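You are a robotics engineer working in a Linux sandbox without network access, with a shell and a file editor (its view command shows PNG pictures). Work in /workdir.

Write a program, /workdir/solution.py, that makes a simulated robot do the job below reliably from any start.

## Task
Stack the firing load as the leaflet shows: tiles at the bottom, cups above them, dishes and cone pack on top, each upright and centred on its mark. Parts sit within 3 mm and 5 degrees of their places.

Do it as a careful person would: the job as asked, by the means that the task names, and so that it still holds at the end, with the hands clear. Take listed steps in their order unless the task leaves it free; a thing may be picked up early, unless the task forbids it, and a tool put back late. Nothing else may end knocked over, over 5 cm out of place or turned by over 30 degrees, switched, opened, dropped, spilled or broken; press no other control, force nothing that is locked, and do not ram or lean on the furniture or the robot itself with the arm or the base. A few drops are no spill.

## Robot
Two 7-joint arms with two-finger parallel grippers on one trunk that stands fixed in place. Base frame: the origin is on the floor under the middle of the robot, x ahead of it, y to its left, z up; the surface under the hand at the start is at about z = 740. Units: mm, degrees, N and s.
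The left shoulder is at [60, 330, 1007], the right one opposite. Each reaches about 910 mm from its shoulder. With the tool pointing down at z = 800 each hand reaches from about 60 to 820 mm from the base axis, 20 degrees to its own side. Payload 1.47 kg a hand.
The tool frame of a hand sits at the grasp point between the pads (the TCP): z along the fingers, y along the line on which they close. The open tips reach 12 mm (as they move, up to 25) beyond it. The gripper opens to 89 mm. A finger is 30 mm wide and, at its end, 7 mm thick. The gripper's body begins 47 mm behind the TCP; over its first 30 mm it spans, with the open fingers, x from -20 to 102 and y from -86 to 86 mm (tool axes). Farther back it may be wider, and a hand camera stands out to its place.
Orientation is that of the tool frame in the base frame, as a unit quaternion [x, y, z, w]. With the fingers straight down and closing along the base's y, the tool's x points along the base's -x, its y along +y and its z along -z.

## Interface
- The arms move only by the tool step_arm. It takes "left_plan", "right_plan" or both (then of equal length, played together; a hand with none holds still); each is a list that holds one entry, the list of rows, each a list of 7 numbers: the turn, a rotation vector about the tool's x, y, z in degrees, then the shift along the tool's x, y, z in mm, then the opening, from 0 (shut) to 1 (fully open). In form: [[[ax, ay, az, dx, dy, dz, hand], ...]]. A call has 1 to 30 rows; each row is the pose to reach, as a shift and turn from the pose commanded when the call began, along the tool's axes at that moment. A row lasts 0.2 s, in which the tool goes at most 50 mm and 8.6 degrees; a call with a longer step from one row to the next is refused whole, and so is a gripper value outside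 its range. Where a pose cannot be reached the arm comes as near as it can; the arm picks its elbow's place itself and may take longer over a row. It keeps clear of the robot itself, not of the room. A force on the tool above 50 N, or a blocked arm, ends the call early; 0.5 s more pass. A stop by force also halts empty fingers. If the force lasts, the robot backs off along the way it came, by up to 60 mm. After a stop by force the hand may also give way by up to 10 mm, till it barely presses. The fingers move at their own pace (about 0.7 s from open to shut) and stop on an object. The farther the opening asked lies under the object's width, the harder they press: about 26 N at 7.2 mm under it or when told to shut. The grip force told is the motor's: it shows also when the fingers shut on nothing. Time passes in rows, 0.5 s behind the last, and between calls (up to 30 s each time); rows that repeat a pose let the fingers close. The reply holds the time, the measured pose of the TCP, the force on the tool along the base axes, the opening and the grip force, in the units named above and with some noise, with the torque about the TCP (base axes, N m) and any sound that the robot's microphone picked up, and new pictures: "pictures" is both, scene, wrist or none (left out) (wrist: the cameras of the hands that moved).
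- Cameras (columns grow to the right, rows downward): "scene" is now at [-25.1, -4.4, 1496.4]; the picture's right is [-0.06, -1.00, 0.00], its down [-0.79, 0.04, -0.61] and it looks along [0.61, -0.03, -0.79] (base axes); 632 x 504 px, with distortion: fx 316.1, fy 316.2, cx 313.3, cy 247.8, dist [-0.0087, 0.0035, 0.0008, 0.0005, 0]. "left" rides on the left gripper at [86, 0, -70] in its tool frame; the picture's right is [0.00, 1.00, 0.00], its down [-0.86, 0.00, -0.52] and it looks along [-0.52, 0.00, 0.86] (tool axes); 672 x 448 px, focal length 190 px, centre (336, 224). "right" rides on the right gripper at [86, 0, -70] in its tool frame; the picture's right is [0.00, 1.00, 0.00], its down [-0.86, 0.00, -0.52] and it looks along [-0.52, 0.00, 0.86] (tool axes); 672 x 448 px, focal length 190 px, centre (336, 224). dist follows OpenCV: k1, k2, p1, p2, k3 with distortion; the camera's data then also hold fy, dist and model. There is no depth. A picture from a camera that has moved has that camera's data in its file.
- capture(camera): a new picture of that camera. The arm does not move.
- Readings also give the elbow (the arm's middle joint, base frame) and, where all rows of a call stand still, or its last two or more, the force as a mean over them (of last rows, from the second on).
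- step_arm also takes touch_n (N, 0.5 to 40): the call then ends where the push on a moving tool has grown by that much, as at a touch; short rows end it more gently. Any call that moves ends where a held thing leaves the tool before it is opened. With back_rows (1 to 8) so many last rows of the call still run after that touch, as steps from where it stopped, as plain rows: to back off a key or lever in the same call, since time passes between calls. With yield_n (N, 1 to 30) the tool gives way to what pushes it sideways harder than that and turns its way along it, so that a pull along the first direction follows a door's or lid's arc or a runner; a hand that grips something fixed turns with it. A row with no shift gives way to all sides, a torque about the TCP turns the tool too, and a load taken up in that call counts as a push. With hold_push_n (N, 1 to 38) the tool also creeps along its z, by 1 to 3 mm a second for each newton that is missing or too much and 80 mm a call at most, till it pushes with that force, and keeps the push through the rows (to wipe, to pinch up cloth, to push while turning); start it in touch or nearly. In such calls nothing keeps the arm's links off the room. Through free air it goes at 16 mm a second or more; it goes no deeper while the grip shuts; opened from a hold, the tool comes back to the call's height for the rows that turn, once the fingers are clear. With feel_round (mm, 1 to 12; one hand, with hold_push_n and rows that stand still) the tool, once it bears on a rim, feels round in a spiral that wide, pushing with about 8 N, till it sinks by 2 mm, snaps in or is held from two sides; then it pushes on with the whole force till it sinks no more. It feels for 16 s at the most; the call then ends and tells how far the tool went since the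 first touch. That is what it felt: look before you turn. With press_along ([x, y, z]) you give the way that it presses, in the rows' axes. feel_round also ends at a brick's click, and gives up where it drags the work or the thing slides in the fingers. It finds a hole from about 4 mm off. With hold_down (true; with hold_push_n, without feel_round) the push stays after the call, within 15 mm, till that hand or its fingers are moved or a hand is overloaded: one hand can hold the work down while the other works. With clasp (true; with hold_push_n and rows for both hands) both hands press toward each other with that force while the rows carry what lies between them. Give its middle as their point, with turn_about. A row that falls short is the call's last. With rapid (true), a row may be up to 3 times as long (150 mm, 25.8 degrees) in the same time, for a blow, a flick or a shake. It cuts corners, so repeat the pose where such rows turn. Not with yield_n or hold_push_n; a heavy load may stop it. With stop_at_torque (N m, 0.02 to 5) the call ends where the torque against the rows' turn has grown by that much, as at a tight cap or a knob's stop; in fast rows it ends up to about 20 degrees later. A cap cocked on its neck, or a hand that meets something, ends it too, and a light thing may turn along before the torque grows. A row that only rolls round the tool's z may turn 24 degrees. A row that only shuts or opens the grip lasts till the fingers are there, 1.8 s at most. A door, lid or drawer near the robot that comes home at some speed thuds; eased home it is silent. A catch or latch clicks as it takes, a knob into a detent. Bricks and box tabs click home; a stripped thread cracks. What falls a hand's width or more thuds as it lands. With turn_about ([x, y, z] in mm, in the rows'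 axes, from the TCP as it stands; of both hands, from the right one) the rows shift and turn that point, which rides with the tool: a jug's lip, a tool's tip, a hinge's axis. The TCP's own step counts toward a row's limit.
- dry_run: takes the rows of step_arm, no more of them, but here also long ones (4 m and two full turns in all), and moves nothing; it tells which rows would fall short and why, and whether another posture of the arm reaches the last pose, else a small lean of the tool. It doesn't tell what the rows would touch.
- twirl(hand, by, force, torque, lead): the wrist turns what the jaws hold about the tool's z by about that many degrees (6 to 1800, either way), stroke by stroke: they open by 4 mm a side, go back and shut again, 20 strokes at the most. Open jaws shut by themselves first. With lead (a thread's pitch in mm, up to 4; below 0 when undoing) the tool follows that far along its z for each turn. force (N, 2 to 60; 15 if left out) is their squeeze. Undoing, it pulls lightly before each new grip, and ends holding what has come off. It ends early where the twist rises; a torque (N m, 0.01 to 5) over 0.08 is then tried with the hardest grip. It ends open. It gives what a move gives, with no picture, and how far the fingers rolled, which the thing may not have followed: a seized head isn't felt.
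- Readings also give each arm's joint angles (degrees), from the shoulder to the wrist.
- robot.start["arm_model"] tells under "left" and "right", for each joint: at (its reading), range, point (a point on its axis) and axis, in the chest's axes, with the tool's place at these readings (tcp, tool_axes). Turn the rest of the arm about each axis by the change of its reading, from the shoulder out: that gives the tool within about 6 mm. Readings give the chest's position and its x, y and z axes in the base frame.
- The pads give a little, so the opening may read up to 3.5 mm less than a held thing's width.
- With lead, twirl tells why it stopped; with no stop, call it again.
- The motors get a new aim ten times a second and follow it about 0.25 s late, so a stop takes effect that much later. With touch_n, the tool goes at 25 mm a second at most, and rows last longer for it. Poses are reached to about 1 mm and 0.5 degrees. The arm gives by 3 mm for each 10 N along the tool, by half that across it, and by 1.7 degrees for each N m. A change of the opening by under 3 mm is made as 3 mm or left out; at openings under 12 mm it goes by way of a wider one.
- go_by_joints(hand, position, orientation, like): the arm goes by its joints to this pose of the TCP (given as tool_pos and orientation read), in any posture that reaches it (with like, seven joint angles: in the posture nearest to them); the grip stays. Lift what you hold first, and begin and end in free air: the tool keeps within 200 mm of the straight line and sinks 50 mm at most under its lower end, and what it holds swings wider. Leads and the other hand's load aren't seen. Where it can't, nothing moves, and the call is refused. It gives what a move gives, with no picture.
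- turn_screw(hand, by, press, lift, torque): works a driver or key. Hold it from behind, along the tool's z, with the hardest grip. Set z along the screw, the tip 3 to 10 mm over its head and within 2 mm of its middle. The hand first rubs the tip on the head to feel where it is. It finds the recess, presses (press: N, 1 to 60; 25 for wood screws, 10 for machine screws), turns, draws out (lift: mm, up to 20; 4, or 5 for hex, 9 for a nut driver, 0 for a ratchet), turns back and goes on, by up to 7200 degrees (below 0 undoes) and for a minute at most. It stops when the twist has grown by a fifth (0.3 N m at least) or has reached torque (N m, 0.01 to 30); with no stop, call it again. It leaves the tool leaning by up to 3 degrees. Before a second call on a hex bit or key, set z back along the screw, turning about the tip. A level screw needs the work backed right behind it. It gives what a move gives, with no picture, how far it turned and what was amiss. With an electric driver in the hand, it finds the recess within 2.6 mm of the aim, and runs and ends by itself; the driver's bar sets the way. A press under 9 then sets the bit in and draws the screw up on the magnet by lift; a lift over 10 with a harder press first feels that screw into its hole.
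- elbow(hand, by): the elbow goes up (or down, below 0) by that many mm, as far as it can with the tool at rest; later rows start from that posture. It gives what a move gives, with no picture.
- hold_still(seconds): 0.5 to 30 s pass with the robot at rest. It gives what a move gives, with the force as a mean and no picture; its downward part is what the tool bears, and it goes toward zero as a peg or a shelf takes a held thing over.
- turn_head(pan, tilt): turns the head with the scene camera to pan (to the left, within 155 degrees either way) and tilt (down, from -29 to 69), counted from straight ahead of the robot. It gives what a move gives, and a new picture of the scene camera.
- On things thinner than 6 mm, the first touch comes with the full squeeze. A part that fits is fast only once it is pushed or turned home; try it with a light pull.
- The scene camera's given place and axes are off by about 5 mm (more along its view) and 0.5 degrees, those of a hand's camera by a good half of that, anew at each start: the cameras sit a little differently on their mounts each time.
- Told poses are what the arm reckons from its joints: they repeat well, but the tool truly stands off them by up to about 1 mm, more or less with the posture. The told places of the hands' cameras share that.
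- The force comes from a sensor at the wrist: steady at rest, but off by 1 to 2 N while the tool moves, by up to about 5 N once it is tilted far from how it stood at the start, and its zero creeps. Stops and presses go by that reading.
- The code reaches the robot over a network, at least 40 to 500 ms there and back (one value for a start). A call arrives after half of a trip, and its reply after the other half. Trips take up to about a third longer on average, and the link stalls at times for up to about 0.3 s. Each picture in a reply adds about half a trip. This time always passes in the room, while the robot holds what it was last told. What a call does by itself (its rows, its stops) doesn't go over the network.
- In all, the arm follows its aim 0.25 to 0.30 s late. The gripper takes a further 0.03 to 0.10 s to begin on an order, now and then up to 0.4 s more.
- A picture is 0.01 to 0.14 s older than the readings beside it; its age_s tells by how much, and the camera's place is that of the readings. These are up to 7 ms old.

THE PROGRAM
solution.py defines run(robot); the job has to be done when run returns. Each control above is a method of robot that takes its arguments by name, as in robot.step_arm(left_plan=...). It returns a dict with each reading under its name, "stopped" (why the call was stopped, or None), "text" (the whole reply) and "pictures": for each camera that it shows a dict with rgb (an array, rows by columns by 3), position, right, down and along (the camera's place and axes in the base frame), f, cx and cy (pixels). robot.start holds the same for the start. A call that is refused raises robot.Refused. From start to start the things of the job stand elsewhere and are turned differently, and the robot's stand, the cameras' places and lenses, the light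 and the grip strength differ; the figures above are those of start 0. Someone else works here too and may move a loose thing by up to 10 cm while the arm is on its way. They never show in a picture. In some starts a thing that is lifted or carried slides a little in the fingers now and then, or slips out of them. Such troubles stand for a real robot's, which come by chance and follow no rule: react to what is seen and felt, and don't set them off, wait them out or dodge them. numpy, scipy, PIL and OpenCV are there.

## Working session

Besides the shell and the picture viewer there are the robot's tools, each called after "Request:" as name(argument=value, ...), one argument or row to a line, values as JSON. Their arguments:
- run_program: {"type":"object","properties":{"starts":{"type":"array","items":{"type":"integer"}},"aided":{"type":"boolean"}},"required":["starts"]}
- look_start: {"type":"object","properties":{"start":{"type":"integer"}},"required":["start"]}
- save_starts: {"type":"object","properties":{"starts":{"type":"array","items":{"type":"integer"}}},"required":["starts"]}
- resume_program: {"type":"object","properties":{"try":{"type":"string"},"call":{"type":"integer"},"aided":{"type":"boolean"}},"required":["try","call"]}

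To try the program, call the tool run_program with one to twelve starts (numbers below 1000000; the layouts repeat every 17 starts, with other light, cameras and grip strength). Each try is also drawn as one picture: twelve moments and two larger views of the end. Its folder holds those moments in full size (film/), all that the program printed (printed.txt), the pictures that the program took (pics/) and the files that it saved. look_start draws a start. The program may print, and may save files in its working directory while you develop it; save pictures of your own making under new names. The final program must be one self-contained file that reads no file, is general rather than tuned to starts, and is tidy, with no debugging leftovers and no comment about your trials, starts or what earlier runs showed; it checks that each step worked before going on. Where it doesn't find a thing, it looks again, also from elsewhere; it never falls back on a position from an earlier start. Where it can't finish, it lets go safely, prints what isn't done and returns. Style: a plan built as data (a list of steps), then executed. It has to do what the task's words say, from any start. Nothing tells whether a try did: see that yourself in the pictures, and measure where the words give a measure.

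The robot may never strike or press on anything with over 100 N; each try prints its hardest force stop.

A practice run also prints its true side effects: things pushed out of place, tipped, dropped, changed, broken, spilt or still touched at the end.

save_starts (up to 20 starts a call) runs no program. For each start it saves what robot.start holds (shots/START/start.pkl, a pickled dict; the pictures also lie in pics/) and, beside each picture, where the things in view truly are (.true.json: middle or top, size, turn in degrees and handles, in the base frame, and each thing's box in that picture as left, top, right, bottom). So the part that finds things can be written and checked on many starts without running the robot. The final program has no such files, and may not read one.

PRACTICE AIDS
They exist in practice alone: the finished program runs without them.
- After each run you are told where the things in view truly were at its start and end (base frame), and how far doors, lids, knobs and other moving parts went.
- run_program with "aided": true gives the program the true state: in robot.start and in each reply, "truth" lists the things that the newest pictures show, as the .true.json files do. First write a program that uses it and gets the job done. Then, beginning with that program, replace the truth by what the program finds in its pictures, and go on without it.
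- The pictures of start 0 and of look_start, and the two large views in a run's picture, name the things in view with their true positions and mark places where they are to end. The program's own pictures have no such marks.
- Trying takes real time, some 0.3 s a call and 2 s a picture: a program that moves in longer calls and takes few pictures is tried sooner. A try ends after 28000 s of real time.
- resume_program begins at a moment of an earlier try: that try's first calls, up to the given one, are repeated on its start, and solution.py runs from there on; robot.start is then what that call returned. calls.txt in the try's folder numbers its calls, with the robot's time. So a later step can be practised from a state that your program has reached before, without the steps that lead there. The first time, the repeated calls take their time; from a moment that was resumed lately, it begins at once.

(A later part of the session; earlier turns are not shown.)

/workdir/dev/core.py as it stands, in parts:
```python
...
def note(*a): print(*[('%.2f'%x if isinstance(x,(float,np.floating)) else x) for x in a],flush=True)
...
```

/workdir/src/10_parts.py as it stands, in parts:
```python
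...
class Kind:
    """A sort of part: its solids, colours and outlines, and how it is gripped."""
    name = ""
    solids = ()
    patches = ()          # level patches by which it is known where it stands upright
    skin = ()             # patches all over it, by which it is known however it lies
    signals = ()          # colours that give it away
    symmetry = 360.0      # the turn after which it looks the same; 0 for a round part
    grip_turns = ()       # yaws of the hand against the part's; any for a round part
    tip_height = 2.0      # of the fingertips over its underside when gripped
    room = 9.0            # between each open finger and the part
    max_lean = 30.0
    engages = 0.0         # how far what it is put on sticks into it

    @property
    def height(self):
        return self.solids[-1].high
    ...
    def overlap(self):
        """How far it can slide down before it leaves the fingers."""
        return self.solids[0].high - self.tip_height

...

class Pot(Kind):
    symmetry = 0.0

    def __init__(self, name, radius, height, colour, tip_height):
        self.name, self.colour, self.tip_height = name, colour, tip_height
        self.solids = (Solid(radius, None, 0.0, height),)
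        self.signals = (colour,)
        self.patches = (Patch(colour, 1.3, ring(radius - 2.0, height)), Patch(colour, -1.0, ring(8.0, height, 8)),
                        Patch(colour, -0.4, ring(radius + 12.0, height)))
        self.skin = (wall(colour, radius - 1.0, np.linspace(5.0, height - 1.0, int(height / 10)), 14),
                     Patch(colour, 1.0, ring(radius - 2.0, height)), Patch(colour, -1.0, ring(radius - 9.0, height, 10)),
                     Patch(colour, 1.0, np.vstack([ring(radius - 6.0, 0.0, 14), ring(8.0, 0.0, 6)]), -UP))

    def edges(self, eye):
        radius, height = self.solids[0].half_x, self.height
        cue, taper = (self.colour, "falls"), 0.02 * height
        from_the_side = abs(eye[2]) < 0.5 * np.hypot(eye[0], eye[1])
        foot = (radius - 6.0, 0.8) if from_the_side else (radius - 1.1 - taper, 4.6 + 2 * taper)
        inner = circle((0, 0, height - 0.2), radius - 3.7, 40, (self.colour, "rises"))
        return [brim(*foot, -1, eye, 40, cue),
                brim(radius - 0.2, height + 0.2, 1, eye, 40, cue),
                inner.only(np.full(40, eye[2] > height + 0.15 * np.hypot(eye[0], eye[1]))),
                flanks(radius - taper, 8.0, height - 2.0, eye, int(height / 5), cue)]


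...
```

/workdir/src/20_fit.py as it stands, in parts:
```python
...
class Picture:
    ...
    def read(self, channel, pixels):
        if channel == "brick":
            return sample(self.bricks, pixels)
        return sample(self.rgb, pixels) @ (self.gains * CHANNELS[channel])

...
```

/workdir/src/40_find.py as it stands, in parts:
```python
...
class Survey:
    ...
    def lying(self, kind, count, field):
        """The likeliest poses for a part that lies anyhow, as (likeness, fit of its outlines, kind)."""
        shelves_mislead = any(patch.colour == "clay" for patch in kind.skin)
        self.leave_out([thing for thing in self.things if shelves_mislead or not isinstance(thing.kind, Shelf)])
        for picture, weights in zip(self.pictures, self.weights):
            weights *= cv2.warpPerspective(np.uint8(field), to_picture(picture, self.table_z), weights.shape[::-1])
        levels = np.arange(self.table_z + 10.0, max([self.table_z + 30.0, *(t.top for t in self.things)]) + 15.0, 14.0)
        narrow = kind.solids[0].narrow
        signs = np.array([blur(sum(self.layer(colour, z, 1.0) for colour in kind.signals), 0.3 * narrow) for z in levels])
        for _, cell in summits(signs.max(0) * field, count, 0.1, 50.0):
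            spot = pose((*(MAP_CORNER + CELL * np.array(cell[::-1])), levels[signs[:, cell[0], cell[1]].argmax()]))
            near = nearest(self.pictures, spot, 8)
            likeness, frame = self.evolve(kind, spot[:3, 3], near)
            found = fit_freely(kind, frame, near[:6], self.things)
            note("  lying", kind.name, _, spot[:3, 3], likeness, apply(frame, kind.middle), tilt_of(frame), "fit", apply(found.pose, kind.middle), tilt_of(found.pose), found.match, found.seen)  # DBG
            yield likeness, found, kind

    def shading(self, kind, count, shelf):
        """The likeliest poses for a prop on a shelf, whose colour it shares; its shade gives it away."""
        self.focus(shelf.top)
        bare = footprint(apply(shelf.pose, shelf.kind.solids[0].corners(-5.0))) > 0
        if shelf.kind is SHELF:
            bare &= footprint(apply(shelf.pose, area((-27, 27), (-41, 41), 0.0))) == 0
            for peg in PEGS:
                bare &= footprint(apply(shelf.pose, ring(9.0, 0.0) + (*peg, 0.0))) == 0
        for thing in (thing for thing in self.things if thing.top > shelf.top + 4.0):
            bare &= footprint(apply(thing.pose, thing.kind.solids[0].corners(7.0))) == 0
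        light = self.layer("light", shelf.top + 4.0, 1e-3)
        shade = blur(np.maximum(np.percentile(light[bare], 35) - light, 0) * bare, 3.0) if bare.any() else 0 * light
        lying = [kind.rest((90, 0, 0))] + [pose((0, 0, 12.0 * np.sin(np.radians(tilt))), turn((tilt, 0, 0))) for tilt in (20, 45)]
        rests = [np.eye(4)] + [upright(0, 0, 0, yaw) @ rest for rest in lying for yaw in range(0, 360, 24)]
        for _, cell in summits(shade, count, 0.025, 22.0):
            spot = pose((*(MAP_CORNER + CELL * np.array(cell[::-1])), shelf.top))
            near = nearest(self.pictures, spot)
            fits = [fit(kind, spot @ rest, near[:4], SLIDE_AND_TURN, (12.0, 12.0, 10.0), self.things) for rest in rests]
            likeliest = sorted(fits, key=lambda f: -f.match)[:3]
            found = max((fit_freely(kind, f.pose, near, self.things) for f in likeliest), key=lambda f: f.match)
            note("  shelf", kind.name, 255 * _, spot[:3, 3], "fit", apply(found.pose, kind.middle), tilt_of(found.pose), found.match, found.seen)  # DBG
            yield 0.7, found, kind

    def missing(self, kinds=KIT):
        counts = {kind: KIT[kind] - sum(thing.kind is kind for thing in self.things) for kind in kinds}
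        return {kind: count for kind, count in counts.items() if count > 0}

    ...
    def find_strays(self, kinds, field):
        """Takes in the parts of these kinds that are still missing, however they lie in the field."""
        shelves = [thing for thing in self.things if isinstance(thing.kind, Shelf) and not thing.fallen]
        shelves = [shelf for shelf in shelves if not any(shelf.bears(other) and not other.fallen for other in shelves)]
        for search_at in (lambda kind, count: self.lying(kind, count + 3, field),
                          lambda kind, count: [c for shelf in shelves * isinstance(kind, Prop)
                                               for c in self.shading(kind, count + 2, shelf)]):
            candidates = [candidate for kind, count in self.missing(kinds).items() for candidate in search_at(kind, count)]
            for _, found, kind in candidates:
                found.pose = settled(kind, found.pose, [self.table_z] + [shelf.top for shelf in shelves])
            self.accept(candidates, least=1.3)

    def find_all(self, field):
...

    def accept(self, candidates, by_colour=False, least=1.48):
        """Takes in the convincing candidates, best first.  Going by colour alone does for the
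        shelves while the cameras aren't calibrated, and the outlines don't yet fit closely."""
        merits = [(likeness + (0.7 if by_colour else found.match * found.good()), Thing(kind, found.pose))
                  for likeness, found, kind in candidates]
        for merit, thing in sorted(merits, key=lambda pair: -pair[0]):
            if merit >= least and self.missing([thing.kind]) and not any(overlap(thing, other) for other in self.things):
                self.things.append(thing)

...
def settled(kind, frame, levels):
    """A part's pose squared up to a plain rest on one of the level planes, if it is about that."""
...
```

```bash
cd /workdir; sed -n 290,560p src/60_job.py; cat dev/expotest.py dev/build.py dev/dbg.py
```

```text
            tool = thing.pose @ route.grip
            return shifted(tool, height * (UP - tool[2, 1] * tool[:3, 1]))

        self.make_room(hand)
        hand.asked = opened(kind, route.width)
        self.travel(hand, grip(hover))
        if not self.measure(thing, [hand.look()], 8.0, depth=True):
            raise Setback(f"the {kind.name} is not where it was")
        tag_last("hover", thing)  # DBG
        hand.go(grip(hover - HOVER / 2), speed=12.0)
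        if not hand.move(grip(), speed=5.0, touch_n=4.0):
            if hand.pose[2, 3] > grip(3.0)[2, 3]:
                hand.missed.append(grip())
                raise Setback(f"the fingers met something on the way down to the {kind.name}")
            hand.go(shifted(hand.aim, 1.5 * UP))
        if not self.measure(thing, [hand.look()], 4.0, 0.35, depth=True):
            raise Setback(f"the {kind.name} is not between the fingers")
        tag_last("round", thing)  # DBG
        if gap(hand.pose, grip()) > 1.2:
            hand.settle(grip(hand.pose[2, 3] - grip()[2, 3]), 0.8)
        hand.grip(0.0)
        note("gripped", hand.opening, hand.force, inverse(hand.pose)[:3] @ thing.pose[:, 3])  # DBG
        if abs(hand.opening - route.width) > 4.0:
            raise Setback(f"the fingers did not close on the {kind.name} as they should")
        thing.pose = centred(thing, hand.pose, route.grip)
        self.measure(thing, [hand.look()], 1.0, 0.35, depth=True)
        tag_last("gripped", thing)  # DBG
        hand.held, hand.held_width, hand.taken_from = thing, hand.opening, thing.pose
        hand.in_hand = inverse(hand.pose) @ thing.pose
        note("in hand", hand.in_hand[:3, 3])  # DBG
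        hand.go(shifted(hand.aim, (15.0 + (kind.engages if self.base.bears(thing) else 0.0)) * UP), speed=8.0)

    def check_hold(self, hand):
        """Takes a picture, and finds in it whether a held prop or shelf has slid in the fingers."""
        thing, picture = hand.held, hand.look()
        kind, frame, axes = thing.kind, hand.pose @ hand.in_hand, hand.pose[:3, :3]
        tag_last("hold", thing)  # DBG
        if kind is SHELF:
            twists = np.array([[*axes[:, 0], 0, 0, 0], [*axes[:, 2], 0, 0, 0], [0, 0, 0, *axes[:, 1]], [*axes[:, 1], 0, 0, 0]])
            found = fit(kind, frame, [picture], twists, (6.0, 7.0, 9.0))
        else:
            fits = [fit(kind, shifted(frame, -sunk * UP), [picture], FREE[[2]], (6.0,)) for sunk in np.arange(0.0, kind.overlap, 9.0)]
            found = max(fits, key=lambda f: f.match - 0.003 * abs(f.pose[2, 3] - frame[2, 3]))
        note("hold", kind.name, found.pose[:3, 3] - frame[:3, 3], turn_between(frame, found.pose), found.match, found.seen, hand.opening, true_of(thing, picture, found.pose))  # DBG
        snap(kind, found.pose, [picture])  # DBG
        if not hand.holding or not found.good(0.35, 0.1):
            raise Setback(f"the {kind.name} has shifted in the fingers or left them")
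        if kind is SHELF or frame[2, 3] - found.pose[2, 3] > 1.5:
            hand.in_hand = inverse(hand.pose) @ found.pose
            if np.abs(apply(found.pose, kind.corners()) - apply(frame, kind.corners())).max() > 1.5: print("slid", kind.name, (found.pose[:3, 3] - frame[:3, 3]).round(1), turn_between(frame, found.pose).round(1))  # DBG
        thing.pose = hand.load
        true_hold(hand, picture)  # DBG
        return picture

    def lower(self, hand, seat):
        """Goes straight down till what the hand holds bears; False if it then seems too high."""
        for force in (3.0, 7.0):
            beyond = shifted(hand.aim, (seat[2, 3] - hand.load[2, 3] - 8.0) * UP)
            if hand.move(beyond, speed=1.2, touch_n=force) or not hand.holding:
                raise Setback(f"the {hand.held.kind.name} did not come to stand")
            note("down", force, hand.load[:3, 3] - seat[:3, 3], hand.force)  # DBG
            hand.held.pose = hand.load
            if hand.load[2, 3] - seat[2, 3] <= SEATED:
                return True
        return False

    def let_go(self, hand):
        """Opens the fingers and lifts them clear."""
        thing = hand.held
        thing.pose = hand.load
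        hand.grip(opened(thing.kind, hand.held_width + 1.0))
        hand.held = None
        hand.go(shifted(hand.aim, hover_height(thing, hand.aim) * UP), speed=12.0)

    def put_down(self, hand, target):
        """Sets what the hand holds on a free spot."""
        self.travel(hand, hand.bringing(target, hand.held.kind.lead))
        self.lower(hand, target)
        self.let_go(hand)

    def empty_hands(self):
        """After a setback: puts back what a hand still holds, and lifts the fingers clear."""
        for hand in self.hands:
            if hand.held:
                hand.renew_hold()
            if hand.holding:
                hand.go(shifted(hand.aim, 25.0 * UP), speed=8.0)
                self.put_down(hand, hand.taken_from)
            elif hand.pose[2, 3] < self.table.z + 180.0:
                hand.held = None
                hand.grip(hand.asked or hand.opening + 16.0)
                hand.move(shifted(hand.aim, 60.0 * UP), speed=12.0)
            hand.held = None

    # Bringing a part within easy reach

    def righting_route(self, thing):
        """The first move of the easiest way to set a thing upright on a free spot, at once or by
        way of another rest, of those ways that the robot says it can go."""
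        relief, best = Relief(self.table, [thing]), Route()

        def feasible(part, turned, count):
            for route in islice(turning_routes(self.hands, part, turned, relief), count):
                self.make_room(route.hand)
                tools = [shifted(frame @ route.grip, height * UP) for frame in (part.pose, route.target) for height in (60.0, 0.0, 60.0)]
                if route.hand.reaches(*tools):
                    yield route

        for turned in rests(thing):
            for count, route in enumerate(feasible(thing, turned, 30) if best.cost > AWKWARD + turned / 25.0 else ()):
                if turned:
                    onward = feasible(Thing(thing.kind, route.target), turned - 90.0, 6)
                    route.cost += turned / 30.0 + next(onward, Route()).cost
                best = min(best, route, key=lambda route: route.cost)
                if not turned or (best.hand and count >= 3):
                    break
        return best

    def shift(self, thing, route):
        """Takes a thing to a free spot."""
        print("SHIFT", thing.kind.name, round(tilt_of(thing.pose)), thing.middle.round(), "to", round(tilt_of(route.target)), route.target[:3, 3].round(), route.hand.name, round(route.cost, 1), [(round(tool_yaw(f @ route.grip)), round(np.degrees(np.arctan2(-(f @ route.grip)[2, 0], -(f @ route.grip)[2, 2])))) for f in (thing.pose, route.target)])  # DBG
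        self.pick(thing, route)
        target = route.target @ upright(0, 0, 0, route.twist)
        self.put_down(route.hand, target)
        thing.pose = target if tilt_of(target) > 45.0 else upright(*apply(target, thing.kind.middle)[:2], self.table.z, yaw_of(target))
        if not self.measure(thing, [route.hand.look()], 8.0, 0.35 if thing.fallen else 0.5):
            raise Setback(f"the {thing.kind.name} is not clearly seen where it was put")

    def put_aside(self, thing):
        """Makes one move toward having a thing upright on a free spot; False if none can be made."""
        route = self.righting_route(thing)
        if route.hand:
            self.shift(thing, route)
            route.hand.eased = False
            self.unsure = thing.kind is SHELF       # it may have covered other things
        return bool(route.hand)

    def unblock(self, thing):
        """Puts aside a loose neighbour that keeps the fingers from a thing; False if there is none."""
        def free(*without):
            relief = Relief(self.table, [thing, *without])
            return any(turning_picks(self.hands, thing, turned, relief) for turned in rests(thing))

        near = [other for other in self.table.others(thing, *self.stacked) if gap(other.pose, thing.pose) < 200.0]
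        return not free() and any(free(other) and self.put_aside(other) for other in near)

    def tidy(self, ready):
        """Makes one move toward having the loose things upright, but for those that are ready to be
        placed as they lie; False if there is none to make.  What lies uppermost comes first."""
        strays = [t for t in self.table.others(*self.stacked, *ready) if t.fallen or self.covers_stack(t)]
        strays.sort(key=lambda t: (t.kind is not SHELF, -t.middle[2]))
        return any(map(self.put_aside, strays)) or any(map(self.unblock, strays))

    def covers_stack(self, thing):
        return thing.kind is SHELF and thing.middle[2] > self.base.top and gap(thing.pose, self.base.pose) < 130.0

    # One step

    def place(self, step):
        """Brings a part to its place, or else one move nearer to that."""
        kind, target = step.kind, self.place_of(step)
        loose = [thing for thing in self.table.others(*self.stacked)
                 if thing.kind is kind and tilt_of(thing.pose) < ASKEW and not self.covers_stack(thing)]
        if self.tidy(loose):
            return
        if len(loose) < sum(getattr(later, "kind", None) is kind for later in PLAN if later not in self.done):
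            raise Setback(f"a {kind.name} is not to be seen, or lies where no hand can set it upright")
        loose = [thing for thing in loose if thing.fallen or self.base.bears(thing)] or loose
        routes = {thing: best_route(self.hands, thing, target, Relief(self.table, [thing])) for thing in loose}
        thing = min(loose, key=lambda t: routes[t].cost + (gap(t.pose, target) if self.base.bears(t) else 0.0))
        route, hand = routes[thing], routes[thing].hand
        if route.cost > AWKWARD and not thing.fallen:
            relay = relay_route(self.hands, thing, target, Relief(self.table, [thing]))
            if relay.cost + 2.0 < route.cost:
                return self.shift(thing, relay)
        if not route.hand:
            if (thing.fallen and self.put_aside(thing)) or self.unblock(thing):
                return
            raise Setback(f"no hand can bring the {kind.name} to its place")
        note("=====", step.words, hand.name, route.cost, 180 - tilt_of(route.grip), tool_yaw(route.grip), route.twist)  # DBG

        if kind is SHELF:
            self.unsure = thing.fallen
            # The shelf will hide the props, so they are sighted beforehand, in the same posture.
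            self.make_room(hand)
            self.sight_stack(self.look_from(hand, shifted(target @ route.grip, 45.0 * UP)))
        self.pick(thing, route)
        (self.thread if kind.engages else self.centre)(step, hand, route.twist)
        self.let_go(hand)
        thing.pose = self.place_of(step, route.twist)
        picture = hand.look()
        tag_last("after", thing)  # DBG
        # If this picture leaves a doubt, the look from all sides that follows settles it.
        self.done[step] = thing
        if kind is not SHELF:
            self.sight_stack(picture)
        if not self.measure(thing, [picture], 4.0, 0.7 if kind is SHELF else 0.5, depth=kind is SHELF):
            raise Setback(f"the {kind.name} is not clearly seen where it was put")
        report(self, step, thing, picture)  # DBG
        if not self.in_place(step, thing, ALLOWED):
            self.reopen([step])

    def thread(self, step, hand, twist):
        """Carries a prop to its peg, or a shelf to the props' spigots, and feels it down to its seat."""
        kind = step.kind

        def tool(height, aside=(0.0, 0.0)):
            return hand.bringing(shifted(self.place_of(step, twist), (*aside, 0.0)), kind.engages + height)

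        def sight():
            picture = self.check_hold(hand)
            if kind is not SHELF:
                self.sight_stack(picture)

        self.travel(hand, tool(kind.lead))
        sight()
        hand.move(tool(5.0), speed=5.0, touch_n=8.0)
        for aside in FEELERS:
            sight()
            hand.settle(tool(2.5, aside))
            if self.lower(hand, self.place_of(step)):
                return
            self.check_hold(hand)
            if hand.load[2, 3] - self.place_of(step)[2, 3] <= SEATED:
                return
            print("again", step.words)  # DBG
            hand.go(shifted(hand.aim, (tool(3.0)[2, 3] - hand.aim[2, 3]) * UP), speed=8.0)
        raise Setback(f"the {kind.name} does not go down to its seat")

    def centre(self, step, hand, twist):
        """Carries a piece to its mark and sets it down by touch; anew while it is seen to be off."""
        thing = hand.held
        self.travel(hand, hand.bringing(self.place_of(step, twist), thing.kind.lead))
        thing.pose = hand.load
        self.sight_stack(hand.look())
        for count in range(3):
            if count:
                hand.go(shifted(hand.aim, 3.0 * UP), speed=8.0)
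            hand.settle(hand.bringing(self.place_of(step, twist), 3.0 if count else thing.kind.lead))
            self.lower(hand, self.place_of(step))
            sunk = hand.load[2, 3] - self.place_of(step)[2, 3]
            if sunk > SEATED: print("slid", thing.kind.name, round(sunk, 1))  # DBG
            picture = hand.look()
            tag_last("down", thing)  # DBG
            self.sight_stack(picture)
            thing.pose = upright(*hand.load[:2, 3], self.place_of(step)[2, 3], yaw_of(hand.load))
            if not self.measure(thing, [picture], 2.5) and sunk > SEATED:
                raise Setback(f"the {thing.kind.name} does not go down to the shelf")
            hand.in_hand = inverse(hand.pose) @ thing.pose
            if self.in_place(step, thing, AIMED):
                return


def centred(thing, tool, grip):
    """A thing's pose once the fingers have closed on it, which centres it and squares it up."""
    local = inverse(tool) @ thing.pose
    x, _, z = apply(local, thing.kind.middle)
    axes = inverse(grip) if thing.kind.symmetry or thing.fallen else local
    return tool @ pose((x, apply(inverse(grip), thing.kind.middle)[1], z), axes[:3, :3]) @ pose(-thing.kind.middle)


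def run(robot):
    cv2.setNumThreads(1)
    job = Job(robot)
    left = job.carry_out(PLAN)
    job.withdraw()
    print("Not done: " + "; ".join(step.words for step in left) + "." if left else "The firing load is stacked.")
"""first survey, offline: expotest.py MOD RUN...  MOD: none | gain:R,G,B (applied as a camera gain, then clipped)"""
import sys; sys.path.insert(0,'/workdir/dev')
from core import *
import core,time
cv2.setNumThreads(1)
log=[]
core.note=lambda *a:log.append(a)
def expose(P,mod):
    """table brought to the given colour"""
    if mod=='none': return
    want=np.array([float(x) for x in mod.split(',')])
    for h in ('left','right'):
        Q=[p for p in P if p.entry['hand']==h]
        if not Q: continue
        g=want/TABLE[h]
        for p in Q:
            p.rgb=np.uint8(np.clip(p.rgb*g,0,255))
def table_colour(P,T):
    out={}
    for h in ('left','right'):
        V=[]
        for p in P:
            if p.entry['hand']!=h: continue
            for t in T:
                if isinstance(t.kind,Shelf):
                    q=apply(t.pose,t.kind.patches[6].points*(1.05,1.05,0)); ok=p.sees(q,[o for o in T if o is not t])&(np.linalg.norm(q-p.eye,axis=1)<450)
                    if ok.any(): V.append(sample(p.rgb,p.project(q[ok])[None])[0])
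        out[h]=np.median(np.vstack(V),0)
    return out
if __name__=='__main__':
  for run in sys.argv[2:]:
    P,H=load_some(run,range(12)); s=int(run.split('start')[-1]); T=true_things(s%17)
    TABLE=table_colour(P,T); expose(P,sys.argv[1])
    t0=time.process_time(); log.clear()
    job=Job.__new__(Job); job.table=Table(); job.calibrated=False; job.done={}; job.base=None; job.hands=list(H.values())
    more=[]
    job.look_round=lambda views:(P if len(views)==len(VIEWS) else more.append(1) or [])
    try: job.survey(False)
    except Exception as e: print('==',s,'FAIL',repr(e))
    S=job.table; err=[(0,0)]
    for f in S.things:
        t=min((t for t in T if t.kind is f.kind),key=lambda t:gap(t.pose,f.pose))
        err.append((gap(t.pose,f.pose),abs(wrap(yaw_of(t.pose)-yaw_of(f.pose),f.kind.symmetry)) if f.kind.symmetry else 0))
    cal=[a for a in log if a[0]=='calibrated']
    print('==',s,'z %.1f'%S.z,[(t.kind.name,round(tilt_of(t.pose))) for t in S.things if t.fallen],len(S.things),'MORE'*len(more),'worst',np.max(err,0),'rows',cal[-1][-2] if cal else None,'bulk',int((S.bulk[100:620,50:240]>0).sum()))
    out=[]; i0=max([i for i,a in enumerate(log) if a[0]=='calibrated']+[0])
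    for k in KIT:
        tr=[];fa=[]
        for a in log[i0:]:
            if a[0]=='  candidate' and a[1]==k.name:
                d=min(np.linalg.norm(t.pose[:2,3]-a[3][:2]) for t in T if t.kind is k)
                (tr if d<9 else fa).append((round(a[2],2),round(a[5],2)))
        out.append('%s %s/%s'%(k.name[:4],'%.2f+%.2f'%min(tr,key=sum) if tr else None,'%.2f'%sum(max(fa,key=sum)) if fa else ''))
    print('   ',*out,flush=True)
import glob,sys
src=''.join(open(f).read() for f in sorted(glob.glob('/workdir/src/*.py')))
if 'final' in sys.argv:
    src=''.join(l for l in src.splitlines(True) if not l.rstrip().endswith('# DBG'))
else:
    src+=open('/workdir/dev/dbg.py').read()
    for a in sys.argv[1:]: src+='\n'+open(a).read()
open('/workdir/solution.py','w').write(src)
compile(src,'solution.py','exec')
print(len(src.splitlines()),'lines')


# ---- development aids
import pickle as _pk
_LOG=[]; _SNAPS=[]
np.set_printoptions(precision=2,suppress=True,linewidth=200)
_OUT=open('notes.txt','w')
def note(*a):
    print(*[('%.2f'%x if isinstance(x,(float,np.floating)) else x) for x in a],flush=True,file=_OUT)
_print=print
def print(*a,**k):
    _print(*a,**k)
    if 'file' not in k: _print(*a,file=_OUT,flush=True)
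def snap(kind,frame,pictures,others=()):
    pic=pictures[-1]; size=260
    u,v=pic.project(apply(frame,[0,0,kind.height/2]))
    half=min(260,int(max(20,1.3*np.abs(pic.project(apply(frame,np.vstack([s.corners() for s in kind.solids])))-(u,v)).max())))
    s=size/(2*half); u0,v0=u-half,v-half
    im=cv2.warpAffine(np.ascontiguousarray(pic.rgb[:,:,::-1]),np.array([[s,0,-u0*s],[0,s,-v0*s]]),(size,size),flags=cv2.INTER_CUBIC)
    t=Trace(pic,kind,frame,others,3.)
    if len(t.local):
        off,w=t.peaks(1.)
        for p,o,ww in zip(t.pixels,off,w):
            q=np.clip((p-(u0,v0))*s,-999,999)
            cv2.circle(im,(int(q[0]*16),int(q[1]*16)),14,(0,255,0) if abs(o)<.9 and ww>.3 else (0,0,255),-1,cv2.LINE_AA,4)
    im=np.ascontiguousarray(im[::-1,::-1])
    cv2.putText(im,'%d p%s'%(len(_SNAPS),getattr(pic,'index','')),(2,14),0,.5,(0,255,255),1); _SNAPS.append(cv2.imencode('.jpg',im)[1])
    note('   snap',len(_SNAPS)-1,'pic',getattr(pic,'index',''))
_KINDS={'bottom kiln shelf':BASE,'slotted kiln shelf':SHELF,'short kiln prop':SHORT_PROP,'tall kiln prop':TALL_PROP,'unfired pink tile':TILE,'unfired teal cup':CUP,'unfired yellow dish':DISH,'cone pack':CONES}
_HALF={BASE:10,SHELF:5,SHORT_PROP:21,TALL_PROP:36,TILE:4.2,CUP:22,DISH:10,CONES:18}
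def _true(thing,pic,P=None):
    c=apply(thing.pose if P is None else P,[0,0,_HALF[thing.kind]])
    ts=[t for t in (pic.truth or []) if _KINDS.get(t['name']) is thing.kind]
    return (min(ts,key=lambda t:np.linalg.norm(t['centre']-c)),c) if ts else (None,c)
def true_of(thing,pic,P=None):
    t,c=_true(thing,pic,P)
    return '| true %s yaw %s tilt %s d %s'%(t['centre'],t['yaw'],t['tilt'],np.round(t['centre']-c,1)) if t else ''
def true_hold(hand,pic):
    t,c=_true(hand.held,pic)
    if t and (np.linalg.norm(t['centre']-c)>3.5 or abs(t['tilt']-tilt_of(hand.held.pose))>2.5):
        print('MISHELD',hand.held.kind.name,'pic',pic.index,_LOG[pic.index]['tag'],np.round(hand.pose[:3,:3].T@(t['centre']-c),1),t['tilt'],t['yaw'])
def check_stock(table,pictures):
    seen=[]
    for p in pictures[::-1]:
        for t in p.truth or []:
            k=_KINDS.get(t['name'])
            if k is None or any(np.linalg.norm(np.subtract(t['centre'],o))<5 for o in seen): continue
            seen.append(t['centre'])
            d=min([np.linalg.norm(apply(o.pose,[0,0,_HALF[k]])-t['centre']) for o in table.things if o.kind is k]+[999])
            if d>5: print('UNFOUND',t['name'],t['centre'],t['yaw'],t['tilt'],round(d))
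def report(job,step,thing,pic):
    t,c=_true(thing,pic)
    if t:
        d=np.subtract(t['centre'],apply(job.place_of(step),[0,0,_HALF[thing.kind]]))
        note('placed',step.words,'true',d.round(1),t['tilt'])
        if np.linalg.norm(d)>3.6 or t['tilt']>1.5: print('OFF',step.words,d.round(1),t['tilt'])
def tag(pic,name,thing=None):
    e=_LOG[pic.index]; e['tag']=name
    e['thing']=next((i for i,t in enumerate(_JOB[0].table.things) if t is thing),None)
    return pic
def tag_last(name,thing=None):
    e=_LOG[-1]; e['tag']=name; e['thing']=next((i for i,t in enumerate(_JOB[0].table.things) if t is thing),None)
def tag_all(pics,name,thing=None):
    for p in pics: tag(p,name,thing)
def _logged_look(self):
    r=self.robot.capture(camera=self.name)
    p=self.picture(r['pictures'][self.name]); p.index=len(_LOG); p.truth=r.get('truth')
    job=_JOB[0]; ts=job.table.things
    _LOG.append(dict(hand=self.name,tool=self.pose.copy(),opening=self.opening,told=p.told,focal=p.focal,mount=self.mount.copy(),
        held=self.held.kind.name if self.held else None,in_hand=self.in_hand,tag='',truth=p.truth,
        thing=None,force=self.force,joints=self.joints,
        things=[(t.kind.name,t.pose.copy(),t is job.base or t in job.done.values()) for t in ts],z=job.table.z))
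    return p
Hand.look=_logged_look
_JOB=[]
_init=Job.__init__
def _job_init(self,robot):
    _JOB.append(self); _init(self,robot)
Job.__init__=_job_init
_run=run
def run(robot):
    import traceback,time
    t0=time.process_time()
    try: _run(robot)
    except Exception: print(traceback.format_exc())
    finally:
        print('cpu',round(time.process_time()-t0),'pictures',len(_LOG))
        _pk.dump(dict(log=_LOG,snaps=_SNAPS),open('log.pkl','wb'))
```

```bash
cd /workdir; cp -r src dev/src_v7; cat dev/ed.py; python3 - <<'E'
import re
def sub(f,a,b):
    s=open(f).read(); assert s.count(a)==1,(f,a,s.count(a)); open(f,'w').write(s.replace(a,b))
sub('src/10_parts.py','''    signals = ()          # colours that give it away
''','''    signals = ()          # colours that give it away
    convincing = 1.48     # how well its colours and outlines have to fit, taken together
''')
sub('src/10_parts.py','''class Pot(Kind):
    symmetry = 0.0
''','''class Pot(Kind):
    symmetry, convincing = 0.0, 1.25
''')
sub('src/40_find.py','''    def accept(self, candidates, by_colour=False, least=1.48):''','''    def accept(self, candidates, by_colour=False, enough=np.inf):''')
sub('src/40_find.py','''            if merit >= least and self.missing([thing.kind]) and not any(overlap(thing, other) for other in self.things):
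''','''            convincing = merit >= min(enough, thing.kind.convincing)
            if convincing and self.missing([thing.kind]) and not any(overlap(thing, other) for other in self.things):
''')
sub('src/40_find.py','''self.accept(candidates, least=1.3)''','''self.accept(candidates, enough=1.3)''')
sub('src/40_find.py','''        for search_at in (lambda kind, count: self.lying(kind, count + 3, field),
                          lambda kind, count: [c for shelf in shelves * isinstance(kind, Prop)
                                               for c in self.shading(kind, count + 2, shelf)]):
            candidates = [candidate for kind, count in self.missing(kinds).items() for candidate in search_at(kind, count)]
            for _, found, kind in candidates:
                found.pose = settled(kind, found.pose, [self.table_z] + [shelf.top for shelf in shelves])
            self.accept(candidates, enough=1.3)
''','''
        def take_in(candidates):
            for _, found, kind in candidates:
                found.pose = settled(kind, found.pose, [self.table_z] + [shelf.top for shelf in shelves])
            self.accept(candidates, enough=1.3)

        take_in([candidate for kind, count in self.missing(kinds).items()
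                 for candidate in self.lying(kind, count + 3, field)])
        take_in([candidate for kind, count in self.missing(kinds).items() if isinstance(kind, Prop)
                 for shelf in shelves for candidate in self.shading(kind, count + 2, shelf)])
''')
sub('src/40_find.py','''note("  lying", kind.name, _, spot''','''note("  lying", kind.name, spot''')
sub('src/40_find.py','''note("  shelf", kind.name, 255 * _, spot''','''note("  shelf", kind.name, spot''')
E
python3 dev/build.py; ls runs | tail -30; export OMP_NUM_THREADS=1; python3 dev/expotest.py none runs/029_start*
```

```text
def sub(f,a,b,n=1):
    s=open(f).read(); assert s.count(a)>=1,(f,a); assert n==0 or s.count(a)==n,(f,a,s.count(a)); open(f,'w').write(s.replace(a,b))
def cut(f,a,b,new=''):
    s=open(f).read(); i=s.index(a); j=s.index(b,i); open(f,'w').write(s[:i]+new+s[j:])
2273 lines
018_start106
019_start105
019_start107
019_start109
019_start110
019_start112
020_start111
020_start113
020_start114
020_start115
021_start115
022_start115
022_start116
022_start117
022_start118
022_start119
023_start120
023_start121
023_start122
023_start123
023_start130
023_start132
029_start23
029_start302
029_start326
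029_start328
029_start332
029_start341
029_start348
029_start90001
== 23 z 740.7 [] 16  worst [1.32 0.67] rows 27 bulk 3619
    bott 0.96+0.99/0.98 slot 0.93+0.98/0.87 shor 0.87+0.95/1.36 tall 0.94+0.97/1.13 tile 0.97+0.98/ cup 1.07+0.84/ dish 1.05+0.91/0.78 cone 1.08+0.97/1.02
== 302 z 740.0 [] 16  worst [1.46 0.62] rows 24 bulk 5385
    bott 0.97+0.88/1.05 slot 0.90+0.85/0.72 shor 0.99+0.91/1.32 tall 0.94+0.79/1.20 tile 0.98+0.84/ cup 1.14+0.78/ dish 1.11+0.81/0.75 cone 1.11+0.78/1.39
== 326 z 740.5 [] 16  worst [1.94 0.58] rows 26 bulk 8772
    bott 0.95+0.99/0.94 slot 0.92+0.88/0.68 shor 1.06+0.90/1.32 tall 0.96+0.90/1.13 tile 0.97+0.97/ cup 1.08+0.86/ dish 1.06+0.80/0.74 cone 1.10+0.86/1.39
== 328 z 741.1 [] 16  worst [0.99 0.57] rows 24 bulk 12146
    bott 0.96+0.99/0.98 slot 0.93+0.99/0.66 shor 0.84+0.92/1.34 tall 0.93+0.92/1.04 tile 0.97+0.94/ cup 1.12+0.76/ dish 1.09+0.91/ cone 1.01+0.81/0.92
== 332 z 740.2 [] 16  worst [1.24 0.58] rows 24 bulk 6444
    bott 0.96+1.00/0.99 slot 0.94+1.00/0.74 shor 1.02+0.93/1.30 tall 0.82+0.95/1.12 tile 0.98+0.99/ cup 1.10+0.88/ dish 1.16+0.73/ cone 1.09+0.68/0.93
== 341 z 740.6 [] 16  worst [1.63 0.86] rows 28 bulk 7271
    bott 0.97+0.89/0.95 slot 0.97+0.88/0.77 shor 1.03+0.90/1.39 tall 0.95+0.90/ tile 0.94+0.83/ cup 1.09+0.92/ dish 1.11+0.81/ cone 1.12+0.96/1.38
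== 348 z 740.2 [] 16  worst [1.4  0.49] rows 25 bulk 7349
    bott 0.98+1.00/0.96 slot 0.96+0.96/0.76 shor 1.06+0.92/1.31 tall 0.81+0.98/1.13 tile 0.97+0.94/ cup 1.13+0.72/ dish 1.15+0.71/ cone 1.03+0.94/1.37
== 90001 z 740.4 [] 16  worst [1.26 0.83] rows 27 bulk 8905
    bott 0.96+0.97/1.01 slot 0.95+0.80/0.69 shor 1.07+0.90/1.34 tall 0.96+0.92/1.16 tile 0.96+0.94/ cup 1.06+0.94/ dish 1.13+0.84/ cone 1.08+0.94/1.40
```

```bash
cd /workdir; export OMP_NUM_THREADS=1; (python3 dev/expotest.py none runs/023_start121 runs/023_start122 runs/010_* > /tmp/a.txt 2>&1 &  python3 dev/expotest.py none runs/011_* runs/012_* > /tmp/b.txt 2>&1; wait); cat /tmp/a.txt /tmp/b.txt
```

```text
Still running in the background as job /tmp/bash_jobs.1000/9c1159511ebd (pid 841).
```

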